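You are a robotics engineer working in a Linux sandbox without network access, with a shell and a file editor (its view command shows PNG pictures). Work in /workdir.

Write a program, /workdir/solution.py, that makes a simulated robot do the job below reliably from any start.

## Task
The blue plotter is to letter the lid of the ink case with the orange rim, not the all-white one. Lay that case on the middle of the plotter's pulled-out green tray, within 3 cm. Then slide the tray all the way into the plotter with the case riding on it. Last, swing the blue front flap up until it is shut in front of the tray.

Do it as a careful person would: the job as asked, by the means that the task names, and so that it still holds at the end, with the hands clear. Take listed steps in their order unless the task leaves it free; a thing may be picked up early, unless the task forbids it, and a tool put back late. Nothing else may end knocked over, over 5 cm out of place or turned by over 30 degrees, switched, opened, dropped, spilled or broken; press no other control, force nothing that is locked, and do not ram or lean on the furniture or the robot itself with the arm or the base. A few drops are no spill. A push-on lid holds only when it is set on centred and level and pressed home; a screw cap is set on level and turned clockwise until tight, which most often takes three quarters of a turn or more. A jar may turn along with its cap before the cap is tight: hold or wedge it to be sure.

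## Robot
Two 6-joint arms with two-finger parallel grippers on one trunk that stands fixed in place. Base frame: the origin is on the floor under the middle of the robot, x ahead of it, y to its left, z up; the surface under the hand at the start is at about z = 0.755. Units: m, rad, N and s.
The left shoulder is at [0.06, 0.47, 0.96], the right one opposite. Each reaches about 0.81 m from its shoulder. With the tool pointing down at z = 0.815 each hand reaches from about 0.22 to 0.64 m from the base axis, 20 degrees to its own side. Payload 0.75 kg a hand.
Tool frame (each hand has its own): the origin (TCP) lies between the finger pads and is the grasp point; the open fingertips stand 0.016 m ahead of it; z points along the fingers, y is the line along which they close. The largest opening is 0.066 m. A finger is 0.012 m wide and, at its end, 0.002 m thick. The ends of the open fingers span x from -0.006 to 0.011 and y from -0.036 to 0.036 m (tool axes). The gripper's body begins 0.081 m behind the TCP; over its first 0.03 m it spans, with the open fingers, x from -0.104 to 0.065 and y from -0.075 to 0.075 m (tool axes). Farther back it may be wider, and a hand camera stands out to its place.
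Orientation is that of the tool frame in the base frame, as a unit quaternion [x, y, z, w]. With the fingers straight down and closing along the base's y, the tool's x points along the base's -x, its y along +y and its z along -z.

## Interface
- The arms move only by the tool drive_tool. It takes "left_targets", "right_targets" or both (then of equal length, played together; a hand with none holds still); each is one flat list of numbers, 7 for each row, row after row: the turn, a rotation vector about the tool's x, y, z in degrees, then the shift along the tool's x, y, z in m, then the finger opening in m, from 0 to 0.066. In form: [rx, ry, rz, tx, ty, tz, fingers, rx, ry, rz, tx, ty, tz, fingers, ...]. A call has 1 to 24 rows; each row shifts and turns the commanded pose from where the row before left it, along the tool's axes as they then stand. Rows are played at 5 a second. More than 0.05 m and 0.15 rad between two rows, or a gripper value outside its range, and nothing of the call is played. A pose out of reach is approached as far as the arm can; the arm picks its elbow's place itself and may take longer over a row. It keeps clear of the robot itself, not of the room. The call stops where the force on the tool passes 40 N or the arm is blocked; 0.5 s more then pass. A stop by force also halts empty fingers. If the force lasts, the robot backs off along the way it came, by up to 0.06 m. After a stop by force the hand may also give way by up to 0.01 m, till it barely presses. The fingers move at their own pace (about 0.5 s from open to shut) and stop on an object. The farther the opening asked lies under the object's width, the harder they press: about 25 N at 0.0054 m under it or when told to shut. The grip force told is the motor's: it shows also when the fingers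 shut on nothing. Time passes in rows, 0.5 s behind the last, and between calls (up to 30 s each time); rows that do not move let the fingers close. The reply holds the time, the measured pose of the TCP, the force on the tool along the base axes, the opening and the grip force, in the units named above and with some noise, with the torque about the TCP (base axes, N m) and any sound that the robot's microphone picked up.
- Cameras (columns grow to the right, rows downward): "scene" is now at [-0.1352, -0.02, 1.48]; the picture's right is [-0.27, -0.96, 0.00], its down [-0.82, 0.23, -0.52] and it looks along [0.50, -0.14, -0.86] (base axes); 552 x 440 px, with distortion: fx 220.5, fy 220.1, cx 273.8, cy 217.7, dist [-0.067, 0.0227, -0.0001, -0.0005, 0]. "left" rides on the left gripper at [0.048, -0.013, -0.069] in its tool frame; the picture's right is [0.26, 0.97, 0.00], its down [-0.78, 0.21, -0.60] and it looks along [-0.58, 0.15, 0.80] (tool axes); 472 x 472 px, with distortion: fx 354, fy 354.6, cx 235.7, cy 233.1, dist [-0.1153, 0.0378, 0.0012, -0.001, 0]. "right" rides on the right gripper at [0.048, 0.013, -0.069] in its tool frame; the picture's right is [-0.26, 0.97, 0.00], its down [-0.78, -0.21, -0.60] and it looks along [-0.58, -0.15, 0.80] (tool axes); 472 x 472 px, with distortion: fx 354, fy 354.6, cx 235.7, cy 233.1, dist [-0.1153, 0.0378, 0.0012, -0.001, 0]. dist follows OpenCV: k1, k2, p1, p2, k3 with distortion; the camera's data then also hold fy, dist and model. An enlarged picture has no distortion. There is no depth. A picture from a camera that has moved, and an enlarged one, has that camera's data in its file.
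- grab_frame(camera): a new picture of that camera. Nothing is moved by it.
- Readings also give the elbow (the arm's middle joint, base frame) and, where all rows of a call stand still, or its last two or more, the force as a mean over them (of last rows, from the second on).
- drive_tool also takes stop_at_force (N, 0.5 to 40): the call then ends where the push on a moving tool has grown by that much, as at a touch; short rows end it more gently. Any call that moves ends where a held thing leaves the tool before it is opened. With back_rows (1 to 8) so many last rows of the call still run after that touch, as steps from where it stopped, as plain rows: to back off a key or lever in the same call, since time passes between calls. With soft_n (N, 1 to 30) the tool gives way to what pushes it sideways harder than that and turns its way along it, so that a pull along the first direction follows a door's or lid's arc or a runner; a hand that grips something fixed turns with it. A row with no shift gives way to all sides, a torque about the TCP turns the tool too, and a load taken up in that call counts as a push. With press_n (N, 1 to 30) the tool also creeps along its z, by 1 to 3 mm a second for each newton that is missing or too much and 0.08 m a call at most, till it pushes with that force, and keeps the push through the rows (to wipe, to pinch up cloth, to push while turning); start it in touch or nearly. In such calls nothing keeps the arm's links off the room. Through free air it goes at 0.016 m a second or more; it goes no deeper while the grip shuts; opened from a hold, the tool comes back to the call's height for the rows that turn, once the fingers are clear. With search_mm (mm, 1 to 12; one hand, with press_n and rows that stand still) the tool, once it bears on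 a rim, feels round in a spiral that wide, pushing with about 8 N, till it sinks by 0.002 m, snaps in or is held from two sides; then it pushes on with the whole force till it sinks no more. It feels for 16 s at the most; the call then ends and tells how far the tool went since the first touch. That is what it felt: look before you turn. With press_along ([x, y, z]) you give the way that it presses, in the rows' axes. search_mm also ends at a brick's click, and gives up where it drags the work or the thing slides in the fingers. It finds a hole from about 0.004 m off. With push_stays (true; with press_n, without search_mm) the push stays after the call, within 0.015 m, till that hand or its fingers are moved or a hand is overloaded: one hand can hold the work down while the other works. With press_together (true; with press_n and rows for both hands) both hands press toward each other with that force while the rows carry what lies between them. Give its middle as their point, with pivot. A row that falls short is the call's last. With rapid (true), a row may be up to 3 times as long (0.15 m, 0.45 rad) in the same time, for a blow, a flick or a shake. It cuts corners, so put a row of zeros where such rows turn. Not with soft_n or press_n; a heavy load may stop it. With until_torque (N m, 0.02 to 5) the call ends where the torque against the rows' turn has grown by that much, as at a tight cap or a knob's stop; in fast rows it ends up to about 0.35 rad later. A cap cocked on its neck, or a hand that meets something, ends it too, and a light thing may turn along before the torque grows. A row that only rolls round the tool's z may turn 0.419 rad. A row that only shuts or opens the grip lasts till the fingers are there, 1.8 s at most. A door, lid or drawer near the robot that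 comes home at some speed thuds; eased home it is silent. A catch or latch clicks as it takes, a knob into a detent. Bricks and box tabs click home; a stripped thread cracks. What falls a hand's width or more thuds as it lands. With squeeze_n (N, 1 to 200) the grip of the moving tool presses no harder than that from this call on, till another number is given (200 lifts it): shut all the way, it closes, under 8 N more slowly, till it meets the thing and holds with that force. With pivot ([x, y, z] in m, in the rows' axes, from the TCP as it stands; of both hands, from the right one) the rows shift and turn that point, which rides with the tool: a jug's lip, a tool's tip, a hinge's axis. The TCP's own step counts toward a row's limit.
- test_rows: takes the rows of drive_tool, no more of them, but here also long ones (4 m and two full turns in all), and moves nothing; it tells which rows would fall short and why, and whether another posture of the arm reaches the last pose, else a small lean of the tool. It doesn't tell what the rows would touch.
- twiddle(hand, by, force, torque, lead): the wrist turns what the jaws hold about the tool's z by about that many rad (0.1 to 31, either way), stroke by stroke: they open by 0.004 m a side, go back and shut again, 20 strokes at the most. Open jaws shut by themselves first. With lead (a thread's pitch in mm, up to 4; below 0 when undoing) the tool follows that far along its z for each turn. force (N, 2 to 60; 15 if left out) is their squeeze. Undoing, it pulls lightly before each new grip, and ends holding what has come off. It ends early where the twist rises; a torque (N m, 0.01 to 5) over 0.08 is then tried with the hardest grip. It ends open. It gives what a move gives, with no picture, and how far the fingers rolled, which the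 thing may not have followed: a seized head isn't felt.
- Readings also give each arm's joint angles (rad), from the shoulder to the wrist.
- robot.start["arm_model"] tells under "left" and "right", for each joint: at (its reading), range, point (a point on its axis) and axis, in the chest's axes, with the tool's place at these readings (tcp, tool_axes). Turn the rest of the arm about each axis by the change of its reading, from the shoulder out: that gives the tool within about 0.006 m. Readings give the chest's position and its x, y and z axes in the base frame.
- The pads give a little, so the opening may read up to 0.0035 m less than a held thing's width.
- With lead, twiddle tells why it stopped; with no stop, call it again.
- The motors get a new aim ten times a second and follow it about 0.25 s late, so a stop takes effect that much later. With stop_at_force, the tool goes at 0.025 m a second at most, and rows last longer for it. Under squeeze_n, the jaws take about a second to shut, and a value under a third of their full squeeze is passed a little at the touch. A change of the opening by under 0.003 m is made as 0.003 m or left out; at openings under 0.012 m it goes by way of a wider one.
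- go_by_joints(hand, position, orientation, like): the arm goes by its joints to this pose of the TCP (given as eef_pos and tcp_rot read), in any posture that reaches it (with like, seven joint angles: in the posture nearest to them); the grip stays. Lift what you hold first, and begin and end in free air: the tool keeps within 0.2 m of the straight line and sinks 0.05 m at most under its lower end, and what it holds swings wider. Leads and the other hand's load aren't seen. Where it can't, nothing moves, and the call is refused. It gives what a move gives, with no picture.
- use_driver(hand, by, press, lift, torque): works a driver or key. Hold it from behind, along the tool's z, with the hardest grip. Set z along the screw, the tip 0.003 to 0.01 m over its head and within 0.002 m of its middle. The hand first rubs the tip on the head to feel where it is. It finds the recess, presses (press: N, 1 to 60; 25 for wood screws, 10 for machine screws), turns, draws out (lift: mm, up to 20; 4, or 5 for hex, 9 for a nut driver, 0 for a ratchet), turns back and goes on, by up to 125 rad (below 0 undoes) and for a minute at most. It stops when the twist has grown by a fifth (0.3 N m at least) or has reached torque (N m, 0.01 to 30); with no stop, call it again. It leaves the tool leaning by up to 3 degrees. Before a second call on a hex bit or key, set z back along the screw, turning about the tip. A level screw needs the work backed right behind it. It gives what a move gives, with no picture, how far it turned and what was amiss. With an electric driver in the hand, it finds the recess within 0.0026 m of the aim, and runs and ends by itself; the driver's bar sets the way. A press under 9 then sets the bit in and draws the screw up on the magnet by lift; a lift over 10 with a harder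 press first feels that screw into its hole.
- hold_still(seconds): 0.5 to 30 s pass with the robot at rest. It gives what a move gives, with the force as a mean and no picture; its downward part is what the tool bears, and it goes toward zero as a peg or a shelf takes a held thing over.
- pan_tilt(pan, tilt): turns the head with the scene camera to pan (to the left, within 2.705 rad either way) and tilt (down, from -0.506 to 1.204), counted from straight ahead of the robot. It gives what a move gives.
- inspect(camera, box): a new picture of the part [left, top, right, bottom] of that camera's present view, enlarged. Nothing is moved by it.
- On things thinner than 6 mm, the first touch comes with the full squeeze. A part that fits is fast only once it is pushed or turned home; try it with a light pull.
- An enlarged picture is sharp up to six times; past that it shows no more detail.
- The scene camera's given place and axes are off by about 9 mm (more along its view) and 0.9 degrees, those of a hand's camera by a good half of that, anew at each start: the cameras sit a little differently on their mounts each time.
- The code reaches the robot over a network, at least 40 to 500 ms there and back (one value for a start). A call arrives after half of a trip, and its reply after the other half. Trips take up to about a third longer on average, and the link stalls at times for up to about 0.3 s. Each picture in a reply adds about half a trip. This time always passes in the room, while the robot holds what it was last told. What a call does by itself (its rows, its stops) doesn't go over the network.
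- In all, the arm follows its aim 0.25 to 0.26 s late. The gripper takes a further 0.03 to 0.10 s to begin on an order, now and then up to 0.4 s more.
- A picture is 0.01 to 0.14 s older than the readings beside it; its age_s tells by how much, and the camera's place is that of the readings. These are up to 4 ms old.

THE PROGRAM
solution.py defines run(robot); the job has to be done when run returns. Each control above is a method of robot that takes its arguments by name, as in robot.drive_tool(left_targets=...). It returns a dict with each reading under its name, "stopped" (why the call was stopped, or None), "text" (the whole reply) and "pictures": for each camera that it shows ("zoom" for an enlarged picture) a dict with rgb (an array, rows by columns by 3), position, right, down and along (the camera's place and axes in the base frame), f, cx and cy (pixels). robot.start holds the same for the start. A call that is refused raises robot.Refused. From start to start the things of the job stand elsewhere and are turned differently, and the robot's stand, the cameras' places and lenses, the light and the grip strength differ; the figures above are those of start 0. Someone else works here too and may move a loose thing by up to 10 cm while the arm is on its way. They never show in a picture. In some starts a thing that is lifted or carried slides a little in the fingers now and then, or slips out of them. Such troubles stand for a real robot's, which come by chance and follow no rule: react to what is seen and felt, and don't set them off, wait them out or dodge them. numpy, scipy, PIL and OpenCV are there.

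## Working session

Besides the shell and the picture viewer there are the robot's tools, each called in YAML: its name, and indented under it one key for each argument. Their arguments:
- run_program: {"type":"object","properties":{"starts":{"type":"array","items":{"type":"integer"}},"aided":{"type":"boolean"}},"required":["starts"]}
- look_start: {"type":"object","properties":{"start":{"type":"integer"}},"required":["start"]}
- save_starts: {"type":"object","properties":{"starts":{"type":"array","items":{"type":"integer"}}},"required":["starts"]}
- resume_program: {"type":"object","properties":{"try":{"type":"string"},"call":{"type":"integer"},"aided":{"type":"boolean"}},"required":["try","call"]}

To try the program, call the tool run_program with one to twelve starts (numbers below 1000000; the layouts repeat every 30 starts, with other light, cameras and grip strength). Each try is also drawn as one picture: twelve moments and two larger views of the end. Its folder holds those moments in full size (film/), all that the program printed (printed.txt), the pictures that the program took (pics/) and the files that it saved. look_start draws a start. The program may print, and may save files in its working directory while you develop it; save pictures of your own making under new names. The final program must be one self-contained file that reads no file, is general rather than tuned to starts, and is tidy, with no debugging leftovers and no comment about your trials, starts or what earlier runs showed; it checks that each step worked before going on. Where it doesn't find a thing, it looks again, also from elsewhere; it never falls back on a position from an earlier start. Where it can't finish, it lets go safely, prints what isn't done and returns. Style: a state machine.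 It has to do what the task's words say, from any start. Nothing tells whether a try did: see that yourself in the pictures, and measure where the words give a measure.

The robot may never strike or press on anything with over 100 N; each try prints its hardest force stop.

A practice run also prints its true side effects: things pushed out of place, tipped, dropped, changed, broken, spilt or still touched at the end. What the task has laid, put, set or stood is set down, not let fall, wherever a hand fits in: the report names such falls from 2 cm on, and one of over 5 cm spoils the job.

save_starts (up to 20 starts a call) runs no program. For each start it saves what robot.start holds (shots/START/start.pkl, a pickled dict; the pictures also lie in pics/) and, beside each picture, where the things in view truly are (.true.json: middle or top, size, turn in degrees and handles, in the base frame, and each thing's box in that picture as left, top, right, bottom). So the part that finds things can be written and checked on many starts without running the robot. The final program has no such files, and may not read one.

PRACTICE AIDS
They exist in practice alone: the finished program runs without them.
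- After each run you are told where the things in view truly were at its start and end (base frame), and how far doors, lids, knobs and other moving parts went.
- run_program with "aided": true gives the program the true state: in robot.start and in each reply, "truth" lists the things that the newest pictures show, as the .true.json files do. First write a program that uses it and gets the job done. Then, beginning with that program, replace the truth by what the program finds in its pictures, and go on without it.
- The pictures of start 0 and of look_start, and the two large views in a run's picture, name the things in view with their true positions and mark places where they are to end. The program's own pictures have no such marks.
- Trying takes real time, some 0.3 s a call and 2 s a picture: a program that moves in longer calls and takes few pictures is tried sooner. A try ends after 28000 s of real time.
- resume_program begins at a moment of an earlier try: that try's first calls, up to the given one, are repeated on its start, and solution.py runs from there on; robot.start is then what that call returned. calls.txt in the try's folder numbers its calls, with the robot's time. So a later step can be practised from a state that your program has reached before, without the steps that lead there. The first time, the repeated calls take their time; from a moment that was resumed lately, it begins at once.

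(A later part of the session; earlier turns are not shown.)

run_program:
  starts: [66,73,84,71,60,61,62,63,64,65,67,68]

```text
start 66: the program ran to its end; ended at 171 s after 135 calls; force stops 0; side effects: none; picture: runs/016_start66/film.png
truly, at the start (base frame, m): shut ink case middle [0.602, 0.163, 0.764], turned 133.0 degrees; pen plotter mat top [0.562, -0.117, 0.787], turned -135.0 degrees; pen plotter bed middle [0.56, -0.115, 0.784], slid to 0.135 (shut 0.0, open 0.135); pen plotter flap middle [0.564, -0.119, 0.774], turned to 90.0 degrees (shut 0.0, open 90.0); pen plotter start button middle [0.495, -0.293, 0.895], slid to -0.0 (shut 0.0, open 0.003); pen plotter power button middle [0.46, -0.328, 0.895], slid to -0.0 (shut 0.0, open 0.003); shut ink case middle [0.321, -0.137, 0.764], turned 135.0 degrees; pen plotter middle [0.658, -0.212, 0.839], turned -135.0 degrees; credenza top right drawer middle [0.544, -0.097, 0.621], slid to 0.0 (shut 0.0, open 0.315)
truly, at the end (base frame, m): shut ink case middle [0.657, -0.21, 0.796], turned -15.0 degrees; pen plotter mat top [0.658, -0.212, 0.787], turned -135.0 degrees; pen plotter bed middle [0.656, -0.21, 0.784], slid to 0.0 (shut 0.0, open 0.135); pen plotter flap middle [0.598, -0.153, 0.816], turned to -0.0 degrees (shut 0.0, open 90.0); pen plotter power button middle [0.46, -0.328, 0.895], slid to -0.0 (shut 0.0, open 0.003); pen plotter start button middle [0.495, -0.293, 0.895], slid to -0.0 (shut 0.0, open 0.003); shut ink case middle [0.321, -0.137, 0.764], turned 135.0 degrees; pen plotter carriage middle [0.552, -0.318, 0.839], slid to 0.15 (shut -0.17, open 0.17)
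truly, parts that move: pen plotter bed slides from 0 (shut) to 135 (open) mm: 135 at the start, -0 to 135 on the way, 0 at the end; pen plotter flap turns from 0 (shut) to 90 (open) degrees: 90 at the start, -0 to 90 on the way, -0 at the end; pen plotter start button slides from 0 (shut) to 3 (open) mm: -0 at the start, -0 to -0 on the way, -0 at the end; pen plotter power button slides from 0 (shut) to 3 (open) mm: -0 at the start, -0 to -0 on the way, -0 at the end; credenza top right drawer slides from 0 (shut) to 315 (open) mm: 0 at the start, 0 to 0 on the way, 0 at the end; pen plotter carriage slides from -170 (shut) to 170 (open) mm: 150 at the start, 150 to 150 on the way, 150 at the end; pen plotter pen holder slides from -40 (shut) to 40 (open) mm: 0 at the start, 0 to 0 on the way, -0 at the end; pen plotter pen slides from 0 (shut) to 6 (open) mm: -0 at the start, -0 to -0 on the way, -0 at the end
CARRY: the right arm was stopped: stopped in row 7 (right hand): the held thing left the tool; the commanded p
Done.

start 73: the program ran to its end; ended at 145 s after 84 calls; force stops 0; side effects: none; picture: runs/016_start73/film.png
truly, at the start (base frame, m): shut ink case middle [0.175, 0.674, 0.764], turned -137.0 degrees; pen plotter mat top [0.47, 0.633, 0.787], turned -45.0 degrees; pen plotter bed middle [0.468, 0.631, 0.784], slid to 0.135 (shut 0.0, open 0.135); pen plotter flap middle [0.472, 0.635, 0.774], turned to 90.0 degrees (shut 0.0, open 90.0); jar lid middle [0.265, 1.057, 0.919], turned -135.0 degrees; wired paper posy middle [0.265, 1.057, 0.861], turned -15.0 degrees; wired paper posy middle [0.265, 1.057, 0.832], turned -55.0 degrees; flower jar middle [0.265, 1.057, 0.83], turned -135.0 degrees; craft book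 middle [0.208, 1.122, 0.858], turned -45.0 degrees; wired paper posy middle [0.265, 1.057, 0.803], turned -95.0 degrees; craft book middle [0.19, 1.139, 0.854], turned -45.0 degrees; mesh magazine file middle [0.196, 1.147, 0.92], turned -45.0 degrees; wired paper posy middle [0.265, 1.057, 0.774], turned -135.0 degrees; craft book middle [0.14, 1.189, 0.9], turned -45.0 degrees; jar lid middle [0.389, 1.032, 0.934], turned -135.0 degrees; credenza top left drawer middle [0.116, 0.949, 0.621], slid to 0.0 (shut 0.0, open 0.315)
truly, at the end (base frame, m): shut ink case middle [0.561, 0.728, 0.796], turned 75.0 degrees; pen plotter bed middle [0.564, 0.727, 0.784], slid to 0.0 (shut 0.0, open 0.135); pen plotter flap middle [0.506, 0.669, 0.816], turned to -0.0 degrees (shut 0.0, open 90.0)
truly, parts that move: pen plotter bed slides from 0 (shut) to 135 (open) mm: 135 at the start, -0 to 135 on the way, 0 at the end; pen plotter flap turns from 0 (shut) to 90 (open) degrees: 90 at the start, -0 to 90 on the way, -0 at the end; credenza top left drawer slides from 0 (shut) to 315 (open) mm: 0 at the start, 0 to 0 on the way, 0 at the end; credenza top right drawer slides from 0 (shut) to 315 (open) mm: 0 at the start, 0 to 0 on the way, 0 at the end; credenza middle left drawer slides from 0 (shut) to 315 (open) mm: 0 at the start, 0 to 0 on the way, 0 at the end; credenza middle right drawer slides from 0 (shut) to 315 (open) mm: 0 at the start, 0 to 0 on the way, 0 at the end; pen plotter power button slides from 0 (shut) to 3 (open) mm: -0 at the start, -0 to -0 on the way, -0 at the end; pen plotter start button slides from 0 (shut) to 3 (open) mm: -0 at the start, -0 to -0 on the way, -0 at the end
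Done.

start 84: the program ran to its end; ended at 153 s after 100 calls; force stops 0; side effects: none; picture: runs/016_start84/film.png
truly, at the start (base frame, m): shut ink case middle [0.615, -0.106, 0.764], turned 135.0 degrees; pen plotter mat top [0.562, -0.329, 0.787], turned -135.0 degrees; pen plotter bed middle [0.56, -0.327, 0.784], slid to 0.135 (shut 0.0, open 0.135); pen plotter flap middle [0.564, -0.331, 0.774], turned to 90.0 degrees (shut 0.0, open 90.0); pen plotter start button middle [0.495, -0.505, 0.895], slid to -0.0 (shut 0.0, open 0.003); shut ink case middle [0.332, -0.389, 0.764], turned 135.0 degrees; pen plotter middle [0.658, -0.424, 0.839], turned -135.0 degrees; roller embosser middle [0.559, 0.912, 0.819], turned -135.0 degrees
truly, at the end (base frame, m): pen plotter bed middle [0.656, -0.422, 0.784], slid to 0.0 (shut 0.0, open 0.135); pen plotter flap middle [0.598, -0.365, 0.816], turned to -0.0 degrees (shut 0.0, open 90.0); shut ink case middle [0.332, -0.389, 0.764], turned 135.0 degrees
truly, parts that move: pen plotter bed slides from 0 (shut) to 135 (open) mm: 135 at the start, -0 to 135 on the way, 0 at the end; pen plotter flap turns from 0 (shut) to 90 (open) degrees: 90 at the start, -0 to 90 on the way, -0 at the end; pen plotter start button slides from 0 (shut) to 3 (open) mm: -0 at the start, -0 to -0 on the way, -0 at the end; pen plotter power button slides from 0 (shut) to 3 (open) mm: -0 at the start, -0 to -0 on the way, -0 at the end; pen plotter pen slides from 0 (shut) to 6 (open) mm: -0 at the start, -0 to -0 on the way, -0 at the end; credenza top right drawer slides from 0 (shut) to 315 (open) mm: 0 at the start, 0 to 0 on the way, 0 at the end; credenza top left drawer slides from 0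 (shut) to 315 (open) mm: 0 at the start, 0 to 0 on the way, 0 at the end; credenza middle right drawer slides from 0 (shut) to 315 (open) mm: 0 at the start, 0 to 0 on the way, 0 at the end
Done.

start 71: the program ran to its end; ended at 154 s after 114 calls; force stops 0; side effects: none; picture: runs/016_start71/film.png
truly, at the start (base frame, m): shut ink case middle [0.561, 0.105, 0.764], turned 47.0 degrees; pen plotter mat top [0.562, -0.117, 0.787], turned -135.0 degrees; pen plotter bed middle [0.56, -0.115, 0.784], slid to 0.135 (shut 0.0, open 0.135); pen plotter flap middle [0.564, -0.119, 0.774], turned to 90.0 degrees (shut 0.0, open 90.0); pen plotter power button middle [0.46, -0.328, 0.895], slid to -0.0 (shut 0.0, open 0.003); pen plotter start button middle [0.495, -0.293, 0.895], slid to -0.0 (shut 0.0, open 0.003); shut ink case middle [0.31, -0.199, 0.764], turned 135.0 degrees; pen plotter middle [0.658, -0.212, 0.839], turned -135.0 degrees
truly, at the end (base frame, m): shut ink case middle [0.663, -0.213, 0.796], turned -16.0 degrees; pen plotter mat top [0.658, -0.212, 0.787], turned -135.0 degrees; pen plotter bed middle [0.656, -0.21, 0.784], slid to 0.0 (shut 0.0, open 0.135); pen plotter flap middle [0.598, -0.153, 0.816], turned to -0.0 degrees (shut 0.0, open 90.0); pen plotter power button middle [0.46, -0.329, 0.895], slid to -0.0 (shut 0.0, open 0.003); pen plotter start button middle [0.495, -0.293, 0.895], slid to -0.0 (shut 0.0, open 0.003); shut ink case middle [0.31, -0.199, 0.764], turned 135.0 degrees; pen plotter carriage middle [0.552, -0.318, 0.839], slid to 0.15 (shut -0.17, open 0.17)
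truly, parts that move: pen plotter bed slides from 0 (shut) to 135 (open) mm: 135 at the start, -0 to 135 on the way, 0 at the end; pen plotter flap turns from 0 (shut) to 90 (open) degrees: 90 at the start, -0 to 90 on the way, -0 at the end; pen plotter power button slides from 0 (shut) to 3 (open) mm: -0 at the start, -0 to -0 on the way, -0 at the end; pen plotter start button slides from 0 (shut) to 3 (open) mm: -0 at the start, -0 to -0 on the way, -0 at the end; credenza top right drawer slides from 0 (shut) to 315 (open) mm: 0 at the start, 0 to 0 on the way, 0 at the end; pen plotter carriage slides from -170 (shut) to 170 (open) mm: 150 at the start, 150 to 150 on the way, 150 at the end; pen plotter pen holder slides from -40 (shut) to 40 (open) mm: 0 at the start, -0.1 to 0 on the way, -0.1 at the end; pen plotter pen slides from 0 (shut) to 6 (open) mm: -0 at the start, -0 to -0 on the way, -0 at the end
DRAG: the case is not where it was
Done.

start 60: the program ran to its end; ended at 137 s after 86 calls; force stops 0; side effects: none; picture: runs/016_start60/film.png
truly, at the start (base frame, m): shut ink case middle [0.339, 0.067, 0.764], turned 90.0 degrees; pen plotter mat top [0.48, -0.085, 0.787], turned -90.0 degrees; pen plotter bed middle [0.477, -0.085, 0.784], slid to 0.135 (shut 0.0, open 0.135); pen plotter flap middle [0.483, -0.085, 0.774], turned to 90.0 degrees (shut 0.0, open 90.0); pen plotter start button middle [0.557, -0.257, 0.895], slid to -0.0 (shut 0.0, open 0.003); pen plotter power button middle [0.557, -0.307, 0.895], slid to -0.0 (shut 0.0, open 0.003); shut ink case middle [0.29, -0.27, 0.764], turned 180.0 degrees; pen plotter middle [0.615, -0.085, 0.839], turned -90.0 degrees; jar lid middle [0.705, 0.255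, 0.934], turned 180.0 degrees; jar lid middle [0.635, 0.36, 0.919], turned 180.0 degrees; wired paper posy middle [0.705, 0.255, 0.874], turned -60.0 degrees; wired paper posy middle [0.635, 0.36, 0.861], turned -60.0 degrees; credenza top right drawer middle [0.453, -0.084, 0.621], slid to 0.0 (shut 0.0, open 0.315); wired paper posy middle [0.705, 0.255, 0.841], turned -100.0 degrees; wired paper posy middle [0.635, 0.36, 0.832], turned -100.0 degrees; flower jar middle [0.635, 0.36, 0.83], turned 180.0 degrees
truly, at the end (base frame, m): shut ink case middle [0.612, -0.085, 0.796], turned 30.0 degrees; pen plotter mat top [0.615, -0.085, 0.787], turned -90.0 degrees; pen plotter bed middle [0.612, -0.085, 0.784], slid to 0.0 (shut 0.0, open 0.135); pen plotter flap middle [0.531, -0.085, 0.816], turned to -0.0 degrees (shut 0.0, open 90.0); shut ink case middle [0.29, -0.27, 0.764], turned 180.0 degrees; pen plotter power button middle [0.557, -0.307, 0.895], slid to -0.0 (shut 0.0, open 0.003); pen plotter start button middle [0.557, -0.257, 0.895], slid to -0.0 (shut 0.0, open 0.003)
truly, parts that move: pen plotter bed slides from 0 (shut) to 135 (open) mm: 135 at the start, -0 to 135 on the way, 0 at the end; pen plotter flap turns from 0 (shut) to 90 (open) degrees: 90 at the start, -0 to 90 on the way, -0 at the end; pen plotter start button slides from 0 (shut) to 3 (open) mm: -0 at the start, -0 to -0 on the way, -0 at the end; pen plotter power button slides from 0 (shut) to 3 (open) mm: -0 at the start, -0 to -0 on the way, -0 at the end; credenza top right drawer slides from 0 (shut) to 315 (open) mm: 0 at the start, 0 to 0 on the way, 0 at the end; credenza top left drawer slides from 0 (shut) to 315 (open) mm: 0 at the start, 0 to 0 on the way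, 0 at the end; pen plotter carriage slides from -170 (shut) to 170 (open) mm: 150 at the start, 150 to 150 on the way, 150 at the end; pen plotter pen holder slides from -40 (shut) to 40 (open) mm: -0 at the start, -0 to -0 on the way, 0 at the end
Done.

start 61: the program ran to its end; ended at 148 s after 94 calls; force stops 0; side effects: none; picture: runs/016_start61/film.png
truly, at the start (base frame, m): shut ink case middle [0.292, 0.263, 0.764], turned 178.0 degrees; pen plotter mat top [0.48, -0.035, 0.787], turned -90.0 degrees; pen plotter bed middle [0.477, -0.035, 0.784], slid to 0.135 (shut 0.0, open 0.135); pen plotter flap middle [0.483, -0.035, 0.774], turned to 90.0 degrees (shut 0.0, open 90.0); pen plotter start button middle [0.557, -0.207, 0.895], slid to -0.0 (shut 0.0, open 0.003); shut ink case middle [0.36, -0.184, 0.764], turned 180.0 degrees; pen plotter power button middle [0.557, -0.257, 0.895], slid to -0.0 (shut 0.0, open 0.003); pen plotter middle [0.615, -0.035, 0.839], turned -90.0 degrees; jar lid middle [0.705, 0.305, 0.934], turned 180.0 degrees; jar lid middle [0.635, 0.41, 0.919], turned 180.0 degrees; wired paper posy middle [0.705, 0.305, 0.874], turned -60.0 degrees
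truly, at the end (base frame, m): shut ink case middle [0.611, -0.036, 0.796], turned 150.0 degrees; pen plotter mat top [0.615, -0.035, 0.787], turned -90.0 degrees; pen plotter bed middle [0.612, -0.035, 0.784], slid to 0.0 (shut 0.0, open 0.135); pen plotter flap middle [0.531, -0.035, 0.816], turned to -0.0 degrees (shut 0.0, open 90.0); shut ink case middle [0.36, -0.184, 0.764], turned 180.0 degrees; pen plotter power button middle [0.557, -0.257, 0.895], slid to -0.0 (shut 0.0, open 0.003); pen plotter start button middle [0.557, -0.207, 0.895], slid to -0.0 (shut 0.0, open 0.003)
truly, parts that move: pen plotter bed slides from 0 (shut) to 135 (open) mm: 135 at the start, -0 to 135 on the way, 0 at the end; pen plotter flap turns from 0 (shut) to 90 (open) degrees: 90 at the start, -0 to 90 on the way, -0 at the end; pen plotter start button slides from 0 (shut) to 3 (open) mm: -0 at the start, -0 to -0 on the way, -0 at the end; pen plotter power button slides from 0 (shut) to 3 (open) mm: -0 at the start, -0 to -0 on the way, -0 at the end; credenza top right drawer slides from 0 (shut) to 315 (open) mm: 0 at the start, 0 to 0 on the way, 0 at the end; pen plotter carriage slides from -170 (shut) to 170 (open) mm: 150 at the start, 150 to 150 on the way, 150 at the end; pen plotter pen holder slides from -40 (shut) to 40 (open) mm: 0 at the start, 0 to 0 on the way, 0 at the end; pen plotter pen slides from 0 (shut) to 6 (open) mm: -0 at the start, -0 to -0 on the way, -0 at the end
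APPROACH: the case is not where it was
Done.

start 62: the program ran to its end; ended at 115 s after 86 calls; force stops 0; side effects: none; picture: runs/016_start62/film.png
truly, at the start (base frame, m): shut ink case middle [0.042, 0.891, 0.764], turned -135.0 degrees; pen plotter bed middle [0.256, 0.843, 0.784], slid to 0.135 (shut 0.0, open 0.135); pen plotter flap middle [0.26, 0.847, 0.774], turned to 90.0 degrees (shut 0.0, open 90.0); shut ink case middle [0.325, 0.608, 0.764], turned -135.0 degrees
truly, at the end (base frame, m): pen plotter bed middle [0.351, 0.939, 0.784], slid to 0.0 (shut 0.0, open 0.135); pen plotter flap middle [0.294, 0.881, 0.816], turned to -0.0 degrees (shut 0.0, open 90.0); shut ink case middle [0.325, 0.608, 0.764], turned -135.0 degrees; pen plotter pen middle [0.459, 0.834, 0.81], slid to -0.0 (shut 0.0, open 0.006)
truly, parts that move: pen plotter bed slides from 0 (shut) to 135 (open) mm: 135 at the start, -0 to 135 on the way, 0 at the end; pen plotter flap turns from 0 (shut) to 90 (open) degrees: 90 at the start, -0 to 90 on the way, -0 at the end; pen plotter start button slides from 0 (shut) to 3 (open) mm: -0 at the start, -0 to -0 on the way, -0 at the end; pen plotter pen slides from 0 (shut) to 6 (open) mm: -0 at the start, -0 to -0 on the way, -0 at the end; pen plotter power button slides from 0 (shut) to 3 (open) mm: -0 at the start, -0 to -0 on the way, -0 at the end; credenza top right drawer slides from 0 (shut) to 315 (open) mm: 0 at the start, 0 to 0 on the way, 0 at the end; credenza top left drawer slides from 0 (shut) to 315 (open) mm: 0 at the start, 0 to 0 on the way, 0 at the end; credenza middle right drawer slides from 0 (shut) to 315 (open) mm: 0 at the start, 0 to 0 on the way, 0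 at the end
Done.

start 63: the program ran to its end; ended at 100 s after 75 calls; force stops 0; side effects: none; picture: runs/016_start63/film.png
truly, at the start (base frame, m): shut ink case middle [0.302, -0.399, 0.764], turned 88.0 degrees; pen plotter mat top [0.48, -0.585, 0.787], turned -90.0 degrees; pen plotter bed middle [0.477, -0.585, 0.784], slid to 0.135 (shut 0.0, open 0.135); pen plotter flap middle [0.483, -0.585, 0.774], turned to 90.0 degrees (shut 0.0, open 90.0); craft book middle [0.64, 0.042, 0.9], turned -90.0 degrees; craft book middle [0.64, -0.029, 0.854], turned -90.0 degrees; craft book middle [0.64, -0.054, 0.858], turned -90.0 degrees; craft book middle [0.64, 0.067, 0.896], turned -90.0 degrees; jar lid middle [0.635, -0.14, 0.919], turned 180.0 degrees; craft book middle [0.64, 0.092, 0.892], turned -90.0 degrees; mesh magazine file middle [0.65, -0.028, 0.92], turned -90.0 degrees; wired paper posy middle [0.635, -0.14, 0.861], turned -60.0 degrees; credenza top left drawer middle [0.453, -0.111, 0.621], slid to 0.0 (shut 0.0, open 0.315); mesh magazine file middle [0.65, 0.068, 0.92], turned -90.0 degrees; wired paper posy middle [0.635, -0.14, 0.832], turned -100.0 degrees; flower jar middle [0.635, -0.14, 0.83], turned 180.0 degrees
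truly, at the end (base frame, m): shut ink case middle [0.608, -0.59, 0.796], turned 28.0 degrees; pen plotter mat top [0.615, -0.585, 0.787], turned -90.0 degrees; pen plotter bed middle [0.612, -0.585, 0.784], slid to 0.0 (shut 0.0, open 0.135); pen plotter flap middle [0.531, -0.585, 0.816], turned to -0.0 degrees (shut 0.0, open 90.0); shut ink case middle [0.324, -0.77, 0.764], turned -180.0 degrees
truly, parts that move: pen plotter bed slides from 0 (shut) to 135 (open) mm: 135 at the start, -0 to 135 on the way, 0 at the end; pen plotter flap turns from 0 (shut) to 90 (open) degrees: 90 at the start, -0 to 90 on the way, -0 at the end; credenza top left drawer slides from 0 (shut) to 315 (open) mm: 0 at the start, 0 to 0 on the way, 0 at the end; pen plotter start button slides from 0 (shut) to 3 (open) mm: -0 at the start, -0 to -0 on the way, -0 at the end; pen plotter power button slides from 0 (shut) to 3 (open) mm: -0 at the start, -0 to -0 on the way, -0 at the end; credenza top right drawer slides from 0 (shut) to 315 (open) mm: 0 at the start, 0 to 0 on the way, 0 at the end; pen plotter carriage slides from -170 (shut) to 170 (open) mm: 150 at the start, 150 to 150 on the way, 150 at the end; pen plotter pen holder slides from -40 (shut) to 40 (open) mm: 0 at the start, 0 to 0 on the way, 0 at the end
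Done.

start 64: the program ran to its end; ended at 159 s after 97 calls; force stops 1, the hardest at 40 N; side effects: none; picture: runs/016_start64/film.png
truly, at the start (base frame, m): shut ink case middle [0.342, 0.289, 0.764], turned -1.0 degrees; pen plotter mat top [0.53, 0.065, 0.787], turned -90.0 degrees; pen plotter bed middle [0.527, 0.065, 0.784], slid to 0.135 (shut 0.0, open 0.135); pen plotter flap middle [0.533, 0.065, 0.774], turned to 90.0 degrees (shut 0.0, open 90.0); shut ink case middle [0.332, -0.12, 0.764], turned -180.0 degrees; pen plotter start button middle [0.607, -0.107, 0.895], slid to -0.0 (shut 0.0, open 0.003); pen plotter power button middle [0.607, -0.157, 0.895], slid to -0.0 (shut 0.0, open 0.003); jar lid middle [0.685, 0.51, 0.919], turned 180.0 degrees; jar lid middle [0.755, 0.405, 0.934], turned -180.0 degrees; pen plotter middle [0.665, 0.065, 0.839], turned -90.0 degrees; wired paper posy middle [0.755, 0.405, 0.874], turned -60.0 degrees; wired paper posy middle [0.685, 0.51, 0.861], turned -60.0 degrees; wired paper posy middle [0.685, 0.51, 0.832], turned -100.0 degrees; wired paper posy middle [0.755, 0.405, 0.841], turned -100.0 degrees; flower jar middle [0.685, 0.51, 0.83], turned 180.0 degrees; flower jar middle [0.755, 0.405, 0.837], turned -180.0 degrees
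truly, at the end (base frame, m): shut ink case middle [0.65, 0.065, 0.796], turned -29.0 degrees; pen plotter bed middle [0.662, 0.065, 0.784], slid to 0.0 (shut 0.0, open 0.135); pen plotter flap middle [0.581, 0.065, 0.816], turned to -0.0 degrees (shut 0.0, open 90.0); shut ink case middle [0.332, -0.12, 0.764], turned -180.0 degrees
truly, parts that move: pen plotter bed slides from 0 (shut) to 135 (open) mm: 135 at the start, -0 to 135 on the way, 0 at the end; pen plotter flap turns from 0 (shut) to 90 (open) degrees: 90 at the start, -0 to 90 on the way, -0 at the end; pen plotter start button slides from 0 (shut) to 3 (open) mm: -0 at the start, -0 to -0 on the way, -0 at the end; pen plotter power button slides from 0 (shut) to 3 (open) mm: -0 at the start, -0 to -0 on the way, -0 at the end; pen plotter pen slides from 0 (shut) to 6 (open) mm: -0 at the start, -0 to -0 on the way, -0 at the end; credenza top right drawer slides from 0 (shut) to 315 (open) mm: 0 at the start, 0 to 0 on the way, 0 at the end; credenza top left drawer slides from 0 (shut) to 315 (open) mm: 0 at the start, 0 to 0 on the way, 0 at the end; credenza middle right drawer slides from 0 (shut) to 315 (open) mm: 0 at the start, 0 to 0 on the way, 0 at the end
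CARRY: the left arm was stopped: stopped in row 21 (left hand): the force on the tool passed its limit at 40 N
Done.

start 65: the program ran to its end; ended at 163 s after 114 calls; force stops 0; side effects: none; picture: runs/016_start65/film.png
truly, at the start (base frame, m): shut ink case middle [0.582, 0.168, 0.764], turned 135.0 degrees; pen plotter mat top [0.562, -0.117, 0.787], turned -135.0 degrees; pen plotter bed middle [0.56, -0.115, 0.784], slid to 0.135 (shut 0.0, open 0.135); pen plotter flap middle [0.564, -0.119, 0.774], turned to 90.0 degrees (shut 0.0, open 90.0); pen plotter power button middle [0.46, -0.328, 0.895], slid to -0.0 (shut 0.0, open 0.003); pen plotter start button middle [0.495, -0.293, 0.895], slid to -0.0 (shut 0.0, open 0.003); shut ink case middle [0.299, -0.115, 0.764], turned 135.0 degrees; pen plotter middle [0.658, -0.212, 0.839], turned -135.0 degrees
truly, at the end (base frame, m): shut ink case middle [0.655, -0.211, 0.796], turned 164.0 degrees; pen plotter mat top [0.658, -0.212, 0.787], turned -135.0 degrees; pen plotter bed middle [0.656, -0.21, 0.784], slid to 0.0 (shut 0.0, open 0.135); pen plotter flap middle [0.598, -0.153, 0.816], turned to -0.0 degrees (shut 0.0, open 90.0); pen plotter power button middle [0.46, -0.328, 0.895], slid to -0.0 (shut 0.0, open 0.003); pen plotter start button middle [0.495, -0.293, 0.895], slid to -0.0 (shut 0.0, open 0.003); pen plotter carriage middle [0.552, -0.318, 0.839], slid to 0.15 (shut -0.17, open 0.17); shut ink case middle [0.299, -0.115, 0.764], turned 135.0 degrees
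truly, parts that move: pen plotter bed slides from 0 (shut) to 135 (open) mm: 135 at the start, -0 to 135 on the way, 0 at the end; pen plotter flap turns from 0 (shut) to 90 (open) degrees: 90 at the start, -0 to 90 on the way, -0 at the end; pen plotter power button slides from 0 (shut) to 3 (open) mm: -0 at the start, -0 to -0 on the way, -0 at the end; pen plotter start button slides from 0 (shut) to 3 (open) mm: -0 at the start, -0 to -0 on the way, -0 at the end; credenza top right drawer slides from 0 (shut) to 315 (open) mm: 0 at the start, 0 to 0 on the way, 0 at the end; pen plotter carriage slides from -170 (shut) to 170 (open) mm: 150 at the start, 150 to 150 on the way, 150 at the end; credenza top left drawer slides from 0 (shut) to 315 (open) mm: 0 at the start, 0 to 0 on the way, 0 at the end; credenza middle right drawer slides from 0 (shut) to 315 (open) mm: 0 at the start, 0 to 0 on the way, 0 at the end
Done.

start 67: the program ran to its end; ended at 121 s after 89 calls; force stops 0; side effects: none; picture: runs/016_start67/film.png
truly, at the start (base frame, m): shut ink case middle [0.404, 0.264, 0.764], turned -90.0 degrees; pen plotter mat top [0.53, 0.065, 0.787], turned -90.0 degrees; pen plotter bed middle [0.527, 0.065, 0.784], slid to 0.135 (shut 0.0, open 0.135); pen plotter flap middle [0.533, 0.065, 0.774], turned to 90.0 degrees (shut 0.0, open 90.0); shut ink case middle [0.317, -0.12, 0.764], turned 180.0 degrees; pen plotter start button middle [0.607, -0.107, 0.895], slid to -0.0 (shut 0.0, open 0.003); pen plotter power button middle [0.607, -0.157, 0.895], slid to -0.0 (shut 0.0, open 0.003); pen plotter middle [0.665, 0.065, 0.839], turned -90.0 degrees
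truly, at the end (base frame, m): shut ink case middle [0.661, 0.066, 0.796], turned -30.0 degrees; pen plotter mat top [0.665, 0.065, 0.787], turned -90.0 degrees; pen plotter bed middle [0.662, 0.065, 0.784], slid to 0.0 (shut 0.0, open 0.135); pen plotter flap middle [0.581, 0.065, 0.816], turned to -0.0 degrees (shut 0.0, open 90.0); shut ink case middle [0.317, -0.12, 0.764], turned 180.0 degrees
truly, parts that move: pen plotter bed slides from 0 (shut) to 135 (open) mm: 135 at the start, -0 to 135 on the way, 0 at the end; pen plotter flap turns from 0 (shut) to 90 (open) degrees: 90 at the start, -0 to 90 on the way, -0 at the end; pen plotter start button slides from 0 (shut) to 3 (open) mm: -0 at the start, -0 to -0 on the way, -0 at the end; pen plotter power button slides from 0 (shut) to 3 (open) mm: -0 at the start, -0 to -0 on the way, -0 at the end; credenza top right drawer slides from 0 (shut) to 315 (open) mm: 0 at the start, 0 to 0 on the way, 0 at the end; credenza top left drawer slides from 0 (shut) to 315 (open) mm: 0 at the start, 0 to 0 on the way, 0 at the end; pen plotter pen holder slides from -40 (shut) to 40 (open) mm: 0 at the start, 0 to 0 on the way, 0 at the end; pen plotter pen slides from 0 (shut) to 6 (open) mm: -0 at the start, -0 to -0 on the way, -0 at the end
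GRASP: the case is not where it was
Done.

start 68: the program ran to its end; ended at 164 s after 104 calls; force stops 0; side effects: none; picture: runs/016_start68/film.png
truly, at the start (base frame, m): shut ink case middle [0.36, 0.071, 0.764], turned 180.0 degrees; pen plotter mat top [0.48, -0.085, 0.787], turned -90.0 degrees; pen plotter bed middle [0.477, -0.085, 0.784], slid to 0.135 (shut 0.0, open 0.135); pen plotter flap middle [0.483, -0.085, 0.774], turned to 90.0 degrees (shut 0.0, open 90.0); pen plotter start button middle [0.557, -0.257, 0.895], slid to -0.0 (shut 0.0, open 0.003); pen plotter power button middle [0.557, -0.307, 0.895], slid to -0.0 (shut 0.0, open 0.003); shut ink case middle [0.36, -0.329, 0.764], turned 180.0 degrees; pen plotter middle [0.615, -0.085, 0.839], turned -90.0 degrees; jar lid middle [0.705, 0.255, 0.934], turned 180.0 degrees; jar lid middle [0.635, 0.36, 0.919], turned 180.0 degrees; wired paper posy middle [0.705, 0.255, 0.874], turned -60.0 degrees; wired paper posy middle [0.635, 0.36, 0.861], turned -60.0 degrees; credenza top right drawer middle [0.453, -0.084, 0.621], slid to 0.0 (shut 0.0, open 0.315); wired paper posy middle [0.705, 0.255, 0.841], turned -100.0 degrees; wired paper posy middle [0.635, 0.36, 0.832], turned -100.0 degrees; flower jar middle [0.705, 0.255, 0.837], turned 180.0 degrees
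truly, at the end (base frame, m): pen plotter bed middle [0.612, -0.085, 0.784], slid to 0.0 (shut 0.0, open 0.135); pen plotter flap middle [0.531, -0.085, 0.816], turned to -0.0 degrees (shut 0.0, open 90.0); shut ink case middle [0.36, -0.329, 0.764], turned 180.0 degrees; pen plotter power button middle [0.557, -0.307, 0.895], slid to -0.0 (shut 0.0, open 0.003); pen plotter start button middle [0.557, -0.257, 0.895], slid to -0.0 (shut 0.0, open 0.003)
truly, parts that move: pen plotter bed slides from 0 (shut) to 135 (open) mm: 135 at the start, -0 to 135 on the way, 0 at the end; pen plotter flap turns from 0 (shut) to 90 (open) degrees: 90 at the start, -0 to 90 on the way, -0 at the end; pen plotter start button slides from 0 (shut) to 3 (open) mm: -0 at the start, -0 to -0 on the way, -0 at the end; pen plotter power button slides from 0 (shut) to 3 (open) mm: -0 at the start, -0 to -0 on the way, -0 at the end; credenza top right drawer slides from 0 (shut) to 315 (open) mm: 0 at the start, 0 to 0 on the way, 0 at the end; credenza top left drawer slides from 0 (shut) to 315 (open) mm: 0 at the start, 0 to 0 on the way, 0 at the end; pen plotter pen slides from 0 (shut) to 6 (open) mm: -0 at the start, -0 to -0 on the way, -0 at the end; pen plotter pen holder slides from -40 (shut) to 40 (open) mm: 0 at the start, 0 to 0 on the way, -0 at the end
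GRASP: the case is not where it was
Done.
```

```bash
cd /workdir && grep -n "BIGERR" runs/016*/log.txt | cut -c1-330; sed -n '/== approach/,/== push_tray/p' runs/016_start64/log.txt | grep -v truth | cut -c1-230
```

```text
runs/016_start64/log.txt:36:  BIGERR lead [0. 0. 0. 0. 0. 0.] miss [-0.0374 -0.1025  0.194  -0.0619 -0.0322  0.0198] trail {1: array([0.0045, 0.0123, 0.0074, 0.0043, 0.002 , 0.0073]), -1: array([-0.0031, -0.0169, -0.0051, -0.0047, -0.0073, -0.0009])}
runs/016_start65/log.txt:16:  BIGERR lead [ 0.0021 -0.0069 -0.0117  0.0145 -0.0076 -0.0014] miss [-0.0002  0.0169  0.0077 -0.0205  0.0062  0.0052] trail {1: array([ 0.002 , -0.0001,  0.0064,  0.006 ,  0.006 ,  0.0007]), -1: array([-0.004 , -0.0182, -0.0086,  0.0063, -0.0051, -0.005 ])}
runs/016_start65/log.txt:20:  BIGERR lead [-0.0028 -0.0483  0.0136  0.0261 -0.0109 -0.009 ] miss [-0.0012  0.0301 -0.0073 -0.0201  0.0057  0.004 ] trail {1: array([ 0.002 , -0.0001,  0.0107,  0.0181,  0.006 ,  0.0007]), -1: array([-0.0033, -0.0362, -0.0086,  0.0063, -0.0086, -0.0074])}
runs/016_start65/log.txt:63:  BIGERR lead [-0.0005 -0.0481  0.0276  0.0013 -0.0167  0.005 ] miss [-0.0037  0.0354 -0.0218 -0.0023  0.0062  0.0022] trail {1: array([ 0.0031, -0.0011,  0.0189,  0.006 , -0.0019,  0.0059]), -1: array([-0.002 , -0.034 ,  0.0075,  0.0003, -0.0142, -0.005 ])}
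runs/016_start66/log.txt:16:  BIGERR lead [-0.0051 -0.0058 -0.0126  0.0202  0.0013 -0.0105] miss [ 0.0081  0.0158  0.0086 -0.0142 -0.0093  0.0055] trail {1: array([-0.0018,  0.0005,  0.0034,  0.0145,  0.0072,  0.005 ]), -1: array([-0.004 , -0.014 , -0.0092, -0.006 , -0.0024, -0.0083])}
runs/016_start66/log.txt:20:  BIGERR lead [-0.0013 -0.043   0.0022  0.0307 -0.0028 -0.0133] miss [-0.0027  0.029   0.0011 -0.0162  0.0004  0.005 ] trail {1: array([-0.0018,  0.0005,  0.0027,  0.0242,  0.0072,  0.005 ]), -1: array([-0.0024, -0.0314, -0.0092, -0.006 , -0.0027, -0.0113])}
runs/016_start66/log.txt:82:  BIGERR lead [0. 0. 0. 0. 0. 0.] miss [ 0.0053 -0.2158  0.4502  0.8847 -0.2388 -2.4359] trail {1: array([-0.0009,  0.0106,  0.0089,  0.0101,  0.0016, -0.003 ]), -1: array([-0.0032, -0.0352, -0.0058,  0.0068, -0.0074, -0.0077])}
runs/016_start68/log.txt:26:  BIGERR lead [ 0.0015 -0.0395  0.0079  0.0015  0.0045  0.0003] miss [ 0.0005  0.0292  0.0002 -0.0046  0.0068  0.0073] trail {1: array([0.0017, 0.0032, 0.0079, 0.0059, 0.0072, 0.0032]), -1: array([-0.0033, -0.0279,  0.0023, -0.0004, -0.0085, -0.0012])}
runs/016_start71/log.txt:59:  BIGERR lead [-0.0035 -0.0471  0.0128  0.0072 -0.0029 -0.0034] miss [-0.0008  0.0246  0.0038  0.0013 -0.0021 -0.0089] trail {1: array([ 0.0023,  0.0016,  0.0144,  0.0077, -0.0037,  0.0048]), -1: array([-0.0038, -0.0373,  0.0043, -0.0018, -0.0143, -0.007 ])}
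runs/016_start84/log.txt:24:  BIGERR lead [-0.001  -0.0448  0.0133  0.0095 -0.0097 -0.0042] miss [-0.003   0.0284 -0.0069 -0.0035 -0.0041  0.0004] trail {1: array([ 0.0043, -0.0008,  0.0105,  0.0081, -0.0003,  0.0105]), -1: array([-0.0022, -0.0334,  0.0057, -0.0059, -0.0113, -0.004 ])}
== approach  (call 7, t 7.9)
  plan_next_move -> Transfer left cost 0.58 tilt 33 roll 0 goal (0.0000 0.0000 0.8060) h-180.0 s0.0 [0.1s]
== survey  (call 7, t 7.9)
  #9 t16.0 l follow n16 free tool (-0.1024 -0.0001 0.9785) err [-0.3  0.2 -1.3] F [-17.7  22.2  -7.6] open 0.0659 q [ 0.85  0.7   0.78 -0.    1.66  0.59]
  fit_tray -> ok [0.0s]
  #10 correct by [-8.8  2.2  4.5] mm [ 2.   0.6 -2.5] deg -> place_err [-8.8  2.2  4.5] turn_err [ 2.   0.6 -2.5] mount [-4.7  0.2 -2. ] n3
  #11 t21.1 l follow n17 free tool (-0.2596 0.2254 0.8347) err [ 3.5 -1.2  1. ] F [ 5.7 -9.9 -5.8] open 0.0659 q [ 1.09  0.01  2.62 -1.19  0.58  2.12]
  find_orange_case -> (-0.1769 0.2213 0.7787) h-2.1 s0.7 [0.1s]
  #12 correct by [ 0.   0.  -4.6] mm [-0.6  0.1  0.4] deg -> place_err [-8.8  2.2 -0.1] turn_err [ 1.4  0.7 -2.1] mount [-4.7  0.2 -2. ] n4
== grasp  (call 12, t 21.1)
  #13 t24.0 l follow n5 free tool (-0.2035 0.2246 0.8016) err [-0.2  1.7  0.8] F [-7.7  6.8  6.9] open 0.0659 q [ 0.87  0.19  2.53 -1.51  0.44  2.22]
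  find_orange_case -> (-0.1782 0.2227 0.7746) h-2.2 s0.1 [0.2s]
  #14 correct by [ 0.   0.  -0.6] mm [ 0.  -0.1 -0. ] deg -> place_err [-8.8  2.2 -0.7] turn_err [ 1.4  0.6 -2.1] mount [-4.7  0.2 -2. ] n4
  #15 t26.6 l follow n4 cont tool (-0.1896 0.2242 0.7757) err [-1.2  1.   0.2] F [-7.7  6.2  7.4] open 0.0659 q [ 0.83  0.31  2.49 -1.73  0.43  2.43]
  find_orange_case -> (-0.1780 0.2224 0.7749) h177.7 s0.2 [0.1s]
  #16 correct by [ 0.   0.  -0.8] mm [-0.1  0.   0.1] deg -> place_err [-8.8  2.2 -1.5] turn_err [ 1.3  0.6 -2. ] mount [-4.7  0.2 -2. ] n4
== carry  (call 17, t 29.2)
  #18 t30.5 l follow n2 free tool (-0.1894 0.2233 0.7923) err [-1.1 -0.1 -0.4] F [  7.9  -8.  -10.6] open 0.0511 q [ 0.82  0.24  2.5  -1.62  0.41  2.29]
== check_hold  (call 18, t 30.5)
  find_orange_case -> (-0.1786 0.2234 0.7917) h177.2 s0.4 [0.1s]
  in hand vs plan [-0.8461 -0.2828  0.9365 -0.0745  0.0861 -0.361 ]
  #20 t32.4 l follow n1 free tool (-0.1906 0.2252 0.7927) err [-1.4  2.1  0.9] F [-5.7  9.3  5.1] open 0.0511 q [ 0.83  0.24  2.5  -1.57  0.43  2.25]
   STOP stopped in row 21 (left hand): the force on the tool passed its limit at 40 N (the readings are from after the stop); the commanded pose is now the measured one
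  #21 t37.5 l follow n21 free tool (-0.0173 0.0474 0.8231) err [-6.2 47.8  2.5] F [ 13.5 -14.   -4.1] open 0.0241 q [ 0.83  0.74  1.35 -0.67  0.83  1.21]
  BIGERR lead [0. 0. 0. 0. 0. 0.] miss [-0.0374 -0.1025  0.194  -0.0619 -0.0322  0.0198] trail {1: array([0.0045, 0.0123, 0.0074, 0.0043, 0.002 , 0.0073]), -1: array([-0.0031, -0.0169, -0.0051, -0.0047, -0.0073, -0.0009])}
CARRY: the left arm was stopped: stopped in row 21 (left hand): the force on the tool passed its limit at 40 N (the readings are from after the stop); the commanded pose is now the measured one
== back_off  (call 21, t 37.5)
  #23 t41.4 l follow n5 cont tool (-0.0535 0.0531 0.8867) err [-0.2  5.5  3. ] F [ 11.8 -14.2  -4. ] open 0.0655 q [ 0.88  0.56  1.45 -0.64  0.94  1.19]
== find_case  (call 23, t 41.4)
  #24 t43.8 l follow n7 free tool (-0.1133 0.0536 1.0154) err [-0.4  5.   2.1] F [-3.2  1.5 -8.6] open 0.0655 q [ 0.79  0.52  0.97 -0.04  1.66  0.5 ]
  find_orange_case -> (-0.0308 0.0552 0.7985) h-63.7 s1.6 [0.2s]
== approach  (call 25, t 43.8)
  plan_next_move -> Transfer left cost 0.51 tilt 25 roll 0 goal (0.0000 0.0000 0.8060) h150.0 s0.0 [0.1s]
  #26 t48.5 l follow n13 free tool (-0.0557 0.1176 0.8769) err [-0.3  4.   3. ] F [16.2 -9.7 -2.8] open 0.0655 q [ 0.52  0.39  1.73  0.36  0.67 -0.85]
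  find_orange_case -> (-0.0329 0.0520 0.7981) h-65.1 s2.4 [0.2s]
  #27 correct by [0.  0.  5.3] mm [-0.8 -2.2  0.4] deg -> place_err [-8.8  2.2  3.7] turn_err [ 0.4 -1.6 -1.6] mount [-4.6  0.2 -2.2] n5
== grasp  (call 27, t 48.5)
  #28 t51.3 l follow n5 free tool (-0.0387 0.0746 0.8435) err [0.9 4.8 8.9] F [-15.6  10.7   1. ] open 0.0655 q [ 0.58  0.57  1.55  0.32  0.68 -0.79]
  #29 t52.4 l follow n1 free tool (-0.0388 0.0703 0.8394) err [0.9 0.5 4.8] F [-13.9  10.6   3.2] open 0.0655 q [ 0.59  0.59  1.54  0.33  0.67 -0.78]
  #30 t53.6 l follow n1 free tool (-0.0377 0.0704 0.8372) err [2.  0.6 2.6] F [-16.2  10.1   1.3] open 0.0655 q [ 0.59  0.59  1.53  0.32  0.67 -0.79]
  #31 t54.7 l follow n1 free tool (-0.0421 0.0715 0.8334) err [-2.4  1.8 -1.2] F [ 3.3 -2.   4.6] open 0.0655 q [ 0.59  0.59  1.55  0.32  0.67 -0.78]
  find_orange_case -> (-0.0292 0.0518 0.8068) h-65.0 s0.1 [0.2s]
  #32 correct by [ 0.   0.  -0.8] mm [-0.1 -0.   0. ] deg -> place_err [-8.8  2.2  2.9] turn_err [ 0.4 -1.6 -1.6] mount [-4.6  0.2 -2.2] n5
  #33 t56.7 l follow n1 free tool (-0.0401 0.0739 0.8329) err [-1.7  2.3 -1.7] F [-15.6   8.1   2.2] open 0.0655 q [ 0.58  0.6   1.54  0.33  0.68 -0.8 ]
  #34 t57.9 l follow n1 free tool (-0.0387 0.0718 0.8349) err [-0.3  0.2  0.3] F [-10.6   8.3   2.5] open 0.0655 q [ 0.58  0.6   1.53  0.32  0.68 -0.79]
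  find_orange_case -> (-0.0292 0.0518 0.8059) h-65.1 s0.0 [0.1s]
  #35 correct by [0.  0.  0.1] mm [ 0.  0. -0.] deg -> place_err [-8.8  2.2  3. ] turn_err [ 0.4 -1.6 -1.6] mount [-4.6  0.2 -2.2] n5
  #36 t60.4 l follow n4 cont tool (-0.0339 0.0613 0.8076) err [-0.8  1.1  0.2] F [-12.8  10.3   4.1] open 0.0655 q [ 0.6   0.67  1.5   0.34  0.63 -0.8 ]
  find_orange_case -> (-0.0291 0.0519 0.8068) h114.9 s0.0 [0.1s]
  #37 correct by [ 0.   0.  -0.8] mm [ 0.  0. -0.] deg -> place_err [-8.8  2.2  2.2] turn_err [ 0.4 -1.6 -1.6] mount [-4.6  0.2 -2.2] n5
== carry  (call 38, t 62.9)
  #39 t64.3 l follow n2 free tool (-0.0337 0.0607 0.8260) err [ 0.2 -0.5  1.3] F [ 2.1 -0.8 -8.1] open 0.0511 q [ 0.6   0.64  1.49  0.31  0.67 -0.77]
== check_hold  (call 39, t 64.3)
  find_orange_case -> (-0.0296 0.0520 0.8250) h115.0 s0.4 [0.1s]
  in hand vs plan [-1.7596 -0.3095  0.3336 -0.0054 -0.3438 -0.1119]
  #41 t66.2 l follow n1 free tool (-0.0373 0.0641 0.8360) err [-2.3  1.5 -2. ] F [ 15.8 -11.7  -7.2] open 0.0511 q [ 0.6   0.61  1.51  0.32  0.69 -0.78]
  #42 t69.2 l follow n10 free tool (-0.0134 0.0070 0.8213) err [-3.7  1.8 -2.5] F [-15.5  15.5   1.5] open 0.0511 q [ 0.75  0.78  1.23 -0.14  0.74  0.29]
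== check_hold  (call 42, t 69.2)
  find_orange_case -> (-0.0040 0.0019 0.8197) h149.8 s0.4 [0.1s]
  in hand vs plan [-1.7079 -0.2976  0.3419 -0.0012 -0.3767 -0.1057]
== set_down  (call 43, t 69.2)
  #44 t71.1 l follow n1 free tool (-0.0103 0.0039 0.8208) err [-0.6 -1.3 -0.1] F [-15.3  15.9   2.5] open 0.0511 q [ 0.75  0.79  1.22 -0.15  0.73  0.3 ]
  #45 t72.4 l follow n2 cont tool (-0.0122 0.0066 0.8079) err [-2.5  1.4 -3. ] F [ 5.3 -4.4  5.5] open 0.0511 q [ 0.75  0.81  1.23 -0.16  0.71  0.3 ]
  #46 t73.6 l follow n1 cont tool (-0.0095 0.0038 0.8087) err [ 0.2 -1.4  0.8] F [-17.1  14.9   2.7] open 0.0511 q [ 0.75  0.82  1.21 -0.16  0.71  0.3 ]
  #47 t74.7 l follow n1 cont tool (-0.0091 0.0036 0.8071) err [ 0.6 -1.6  2.2] F [  9.7 -10.    5.4] open 0.0511 q [ 0.75  0.82  1.22 -0.16  0.7   0.3 ]
  #48 t75.9 l follow n1 cont tool (-0.0091 0.0039 0.8071) err [ 0.6 -1.3  5.2] F [ 2.7 -3.8  9.2] open 0.0511 q [ 0.75  0.82  1.22 -0.16  0.7   0.29]
  #49 t77.0 l follow n1 cont tool (-0.0080 0.0042 0.8071) err [ 1.7 -1.   8.2] F [ 9.2 -9.9 12.1] open 0.0511 q [ 0.75  0.82  1.22 -0.16  0.69  0.3 ]
  pressed 0.008158482157681547 tip [-0.0011  0.0002  0.7944] F [ 9.2 -9.9 12.1] clicked False
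  #51 t81.2 l follow n7 cont tool (-0.0615 0.0323 0.8716) err [-0.5 -0.7  1. ] F [ 16.  -13.2  -3.7] open 0.0659 q [ 0.78  0.53  1.52 -0.17  0.68  0.33]
== check_case  (call 51, t 81.2)
== survey  (call 51, t 81.2)
  #52 t83.9 l follow n9 free tool (-0.1034 0.0262 0.9776) err [-0.6 -2.   0. ] F [-18.8  21.4  -8.4] open 0.0659 q [ 0.8   0.65  0.87 -0.    1.64  0.25]
  fit_tray -> ok [0.0s]
  #53 correct by [-11.2  -0.1   1.9] mm [ 1.6  1.5 -0.9] deg -> place_err [-20.    2.    4.1] turn_err [ 2.1 -0.1 -2.5] mount [-4.6  0.2 -2.2] n5
  find_orange_case -> (-0.0138 -0.0009 0.8045) h-29.2 s1.5 [0.2s]
== push_tray  (call 53, t 83.9)
```

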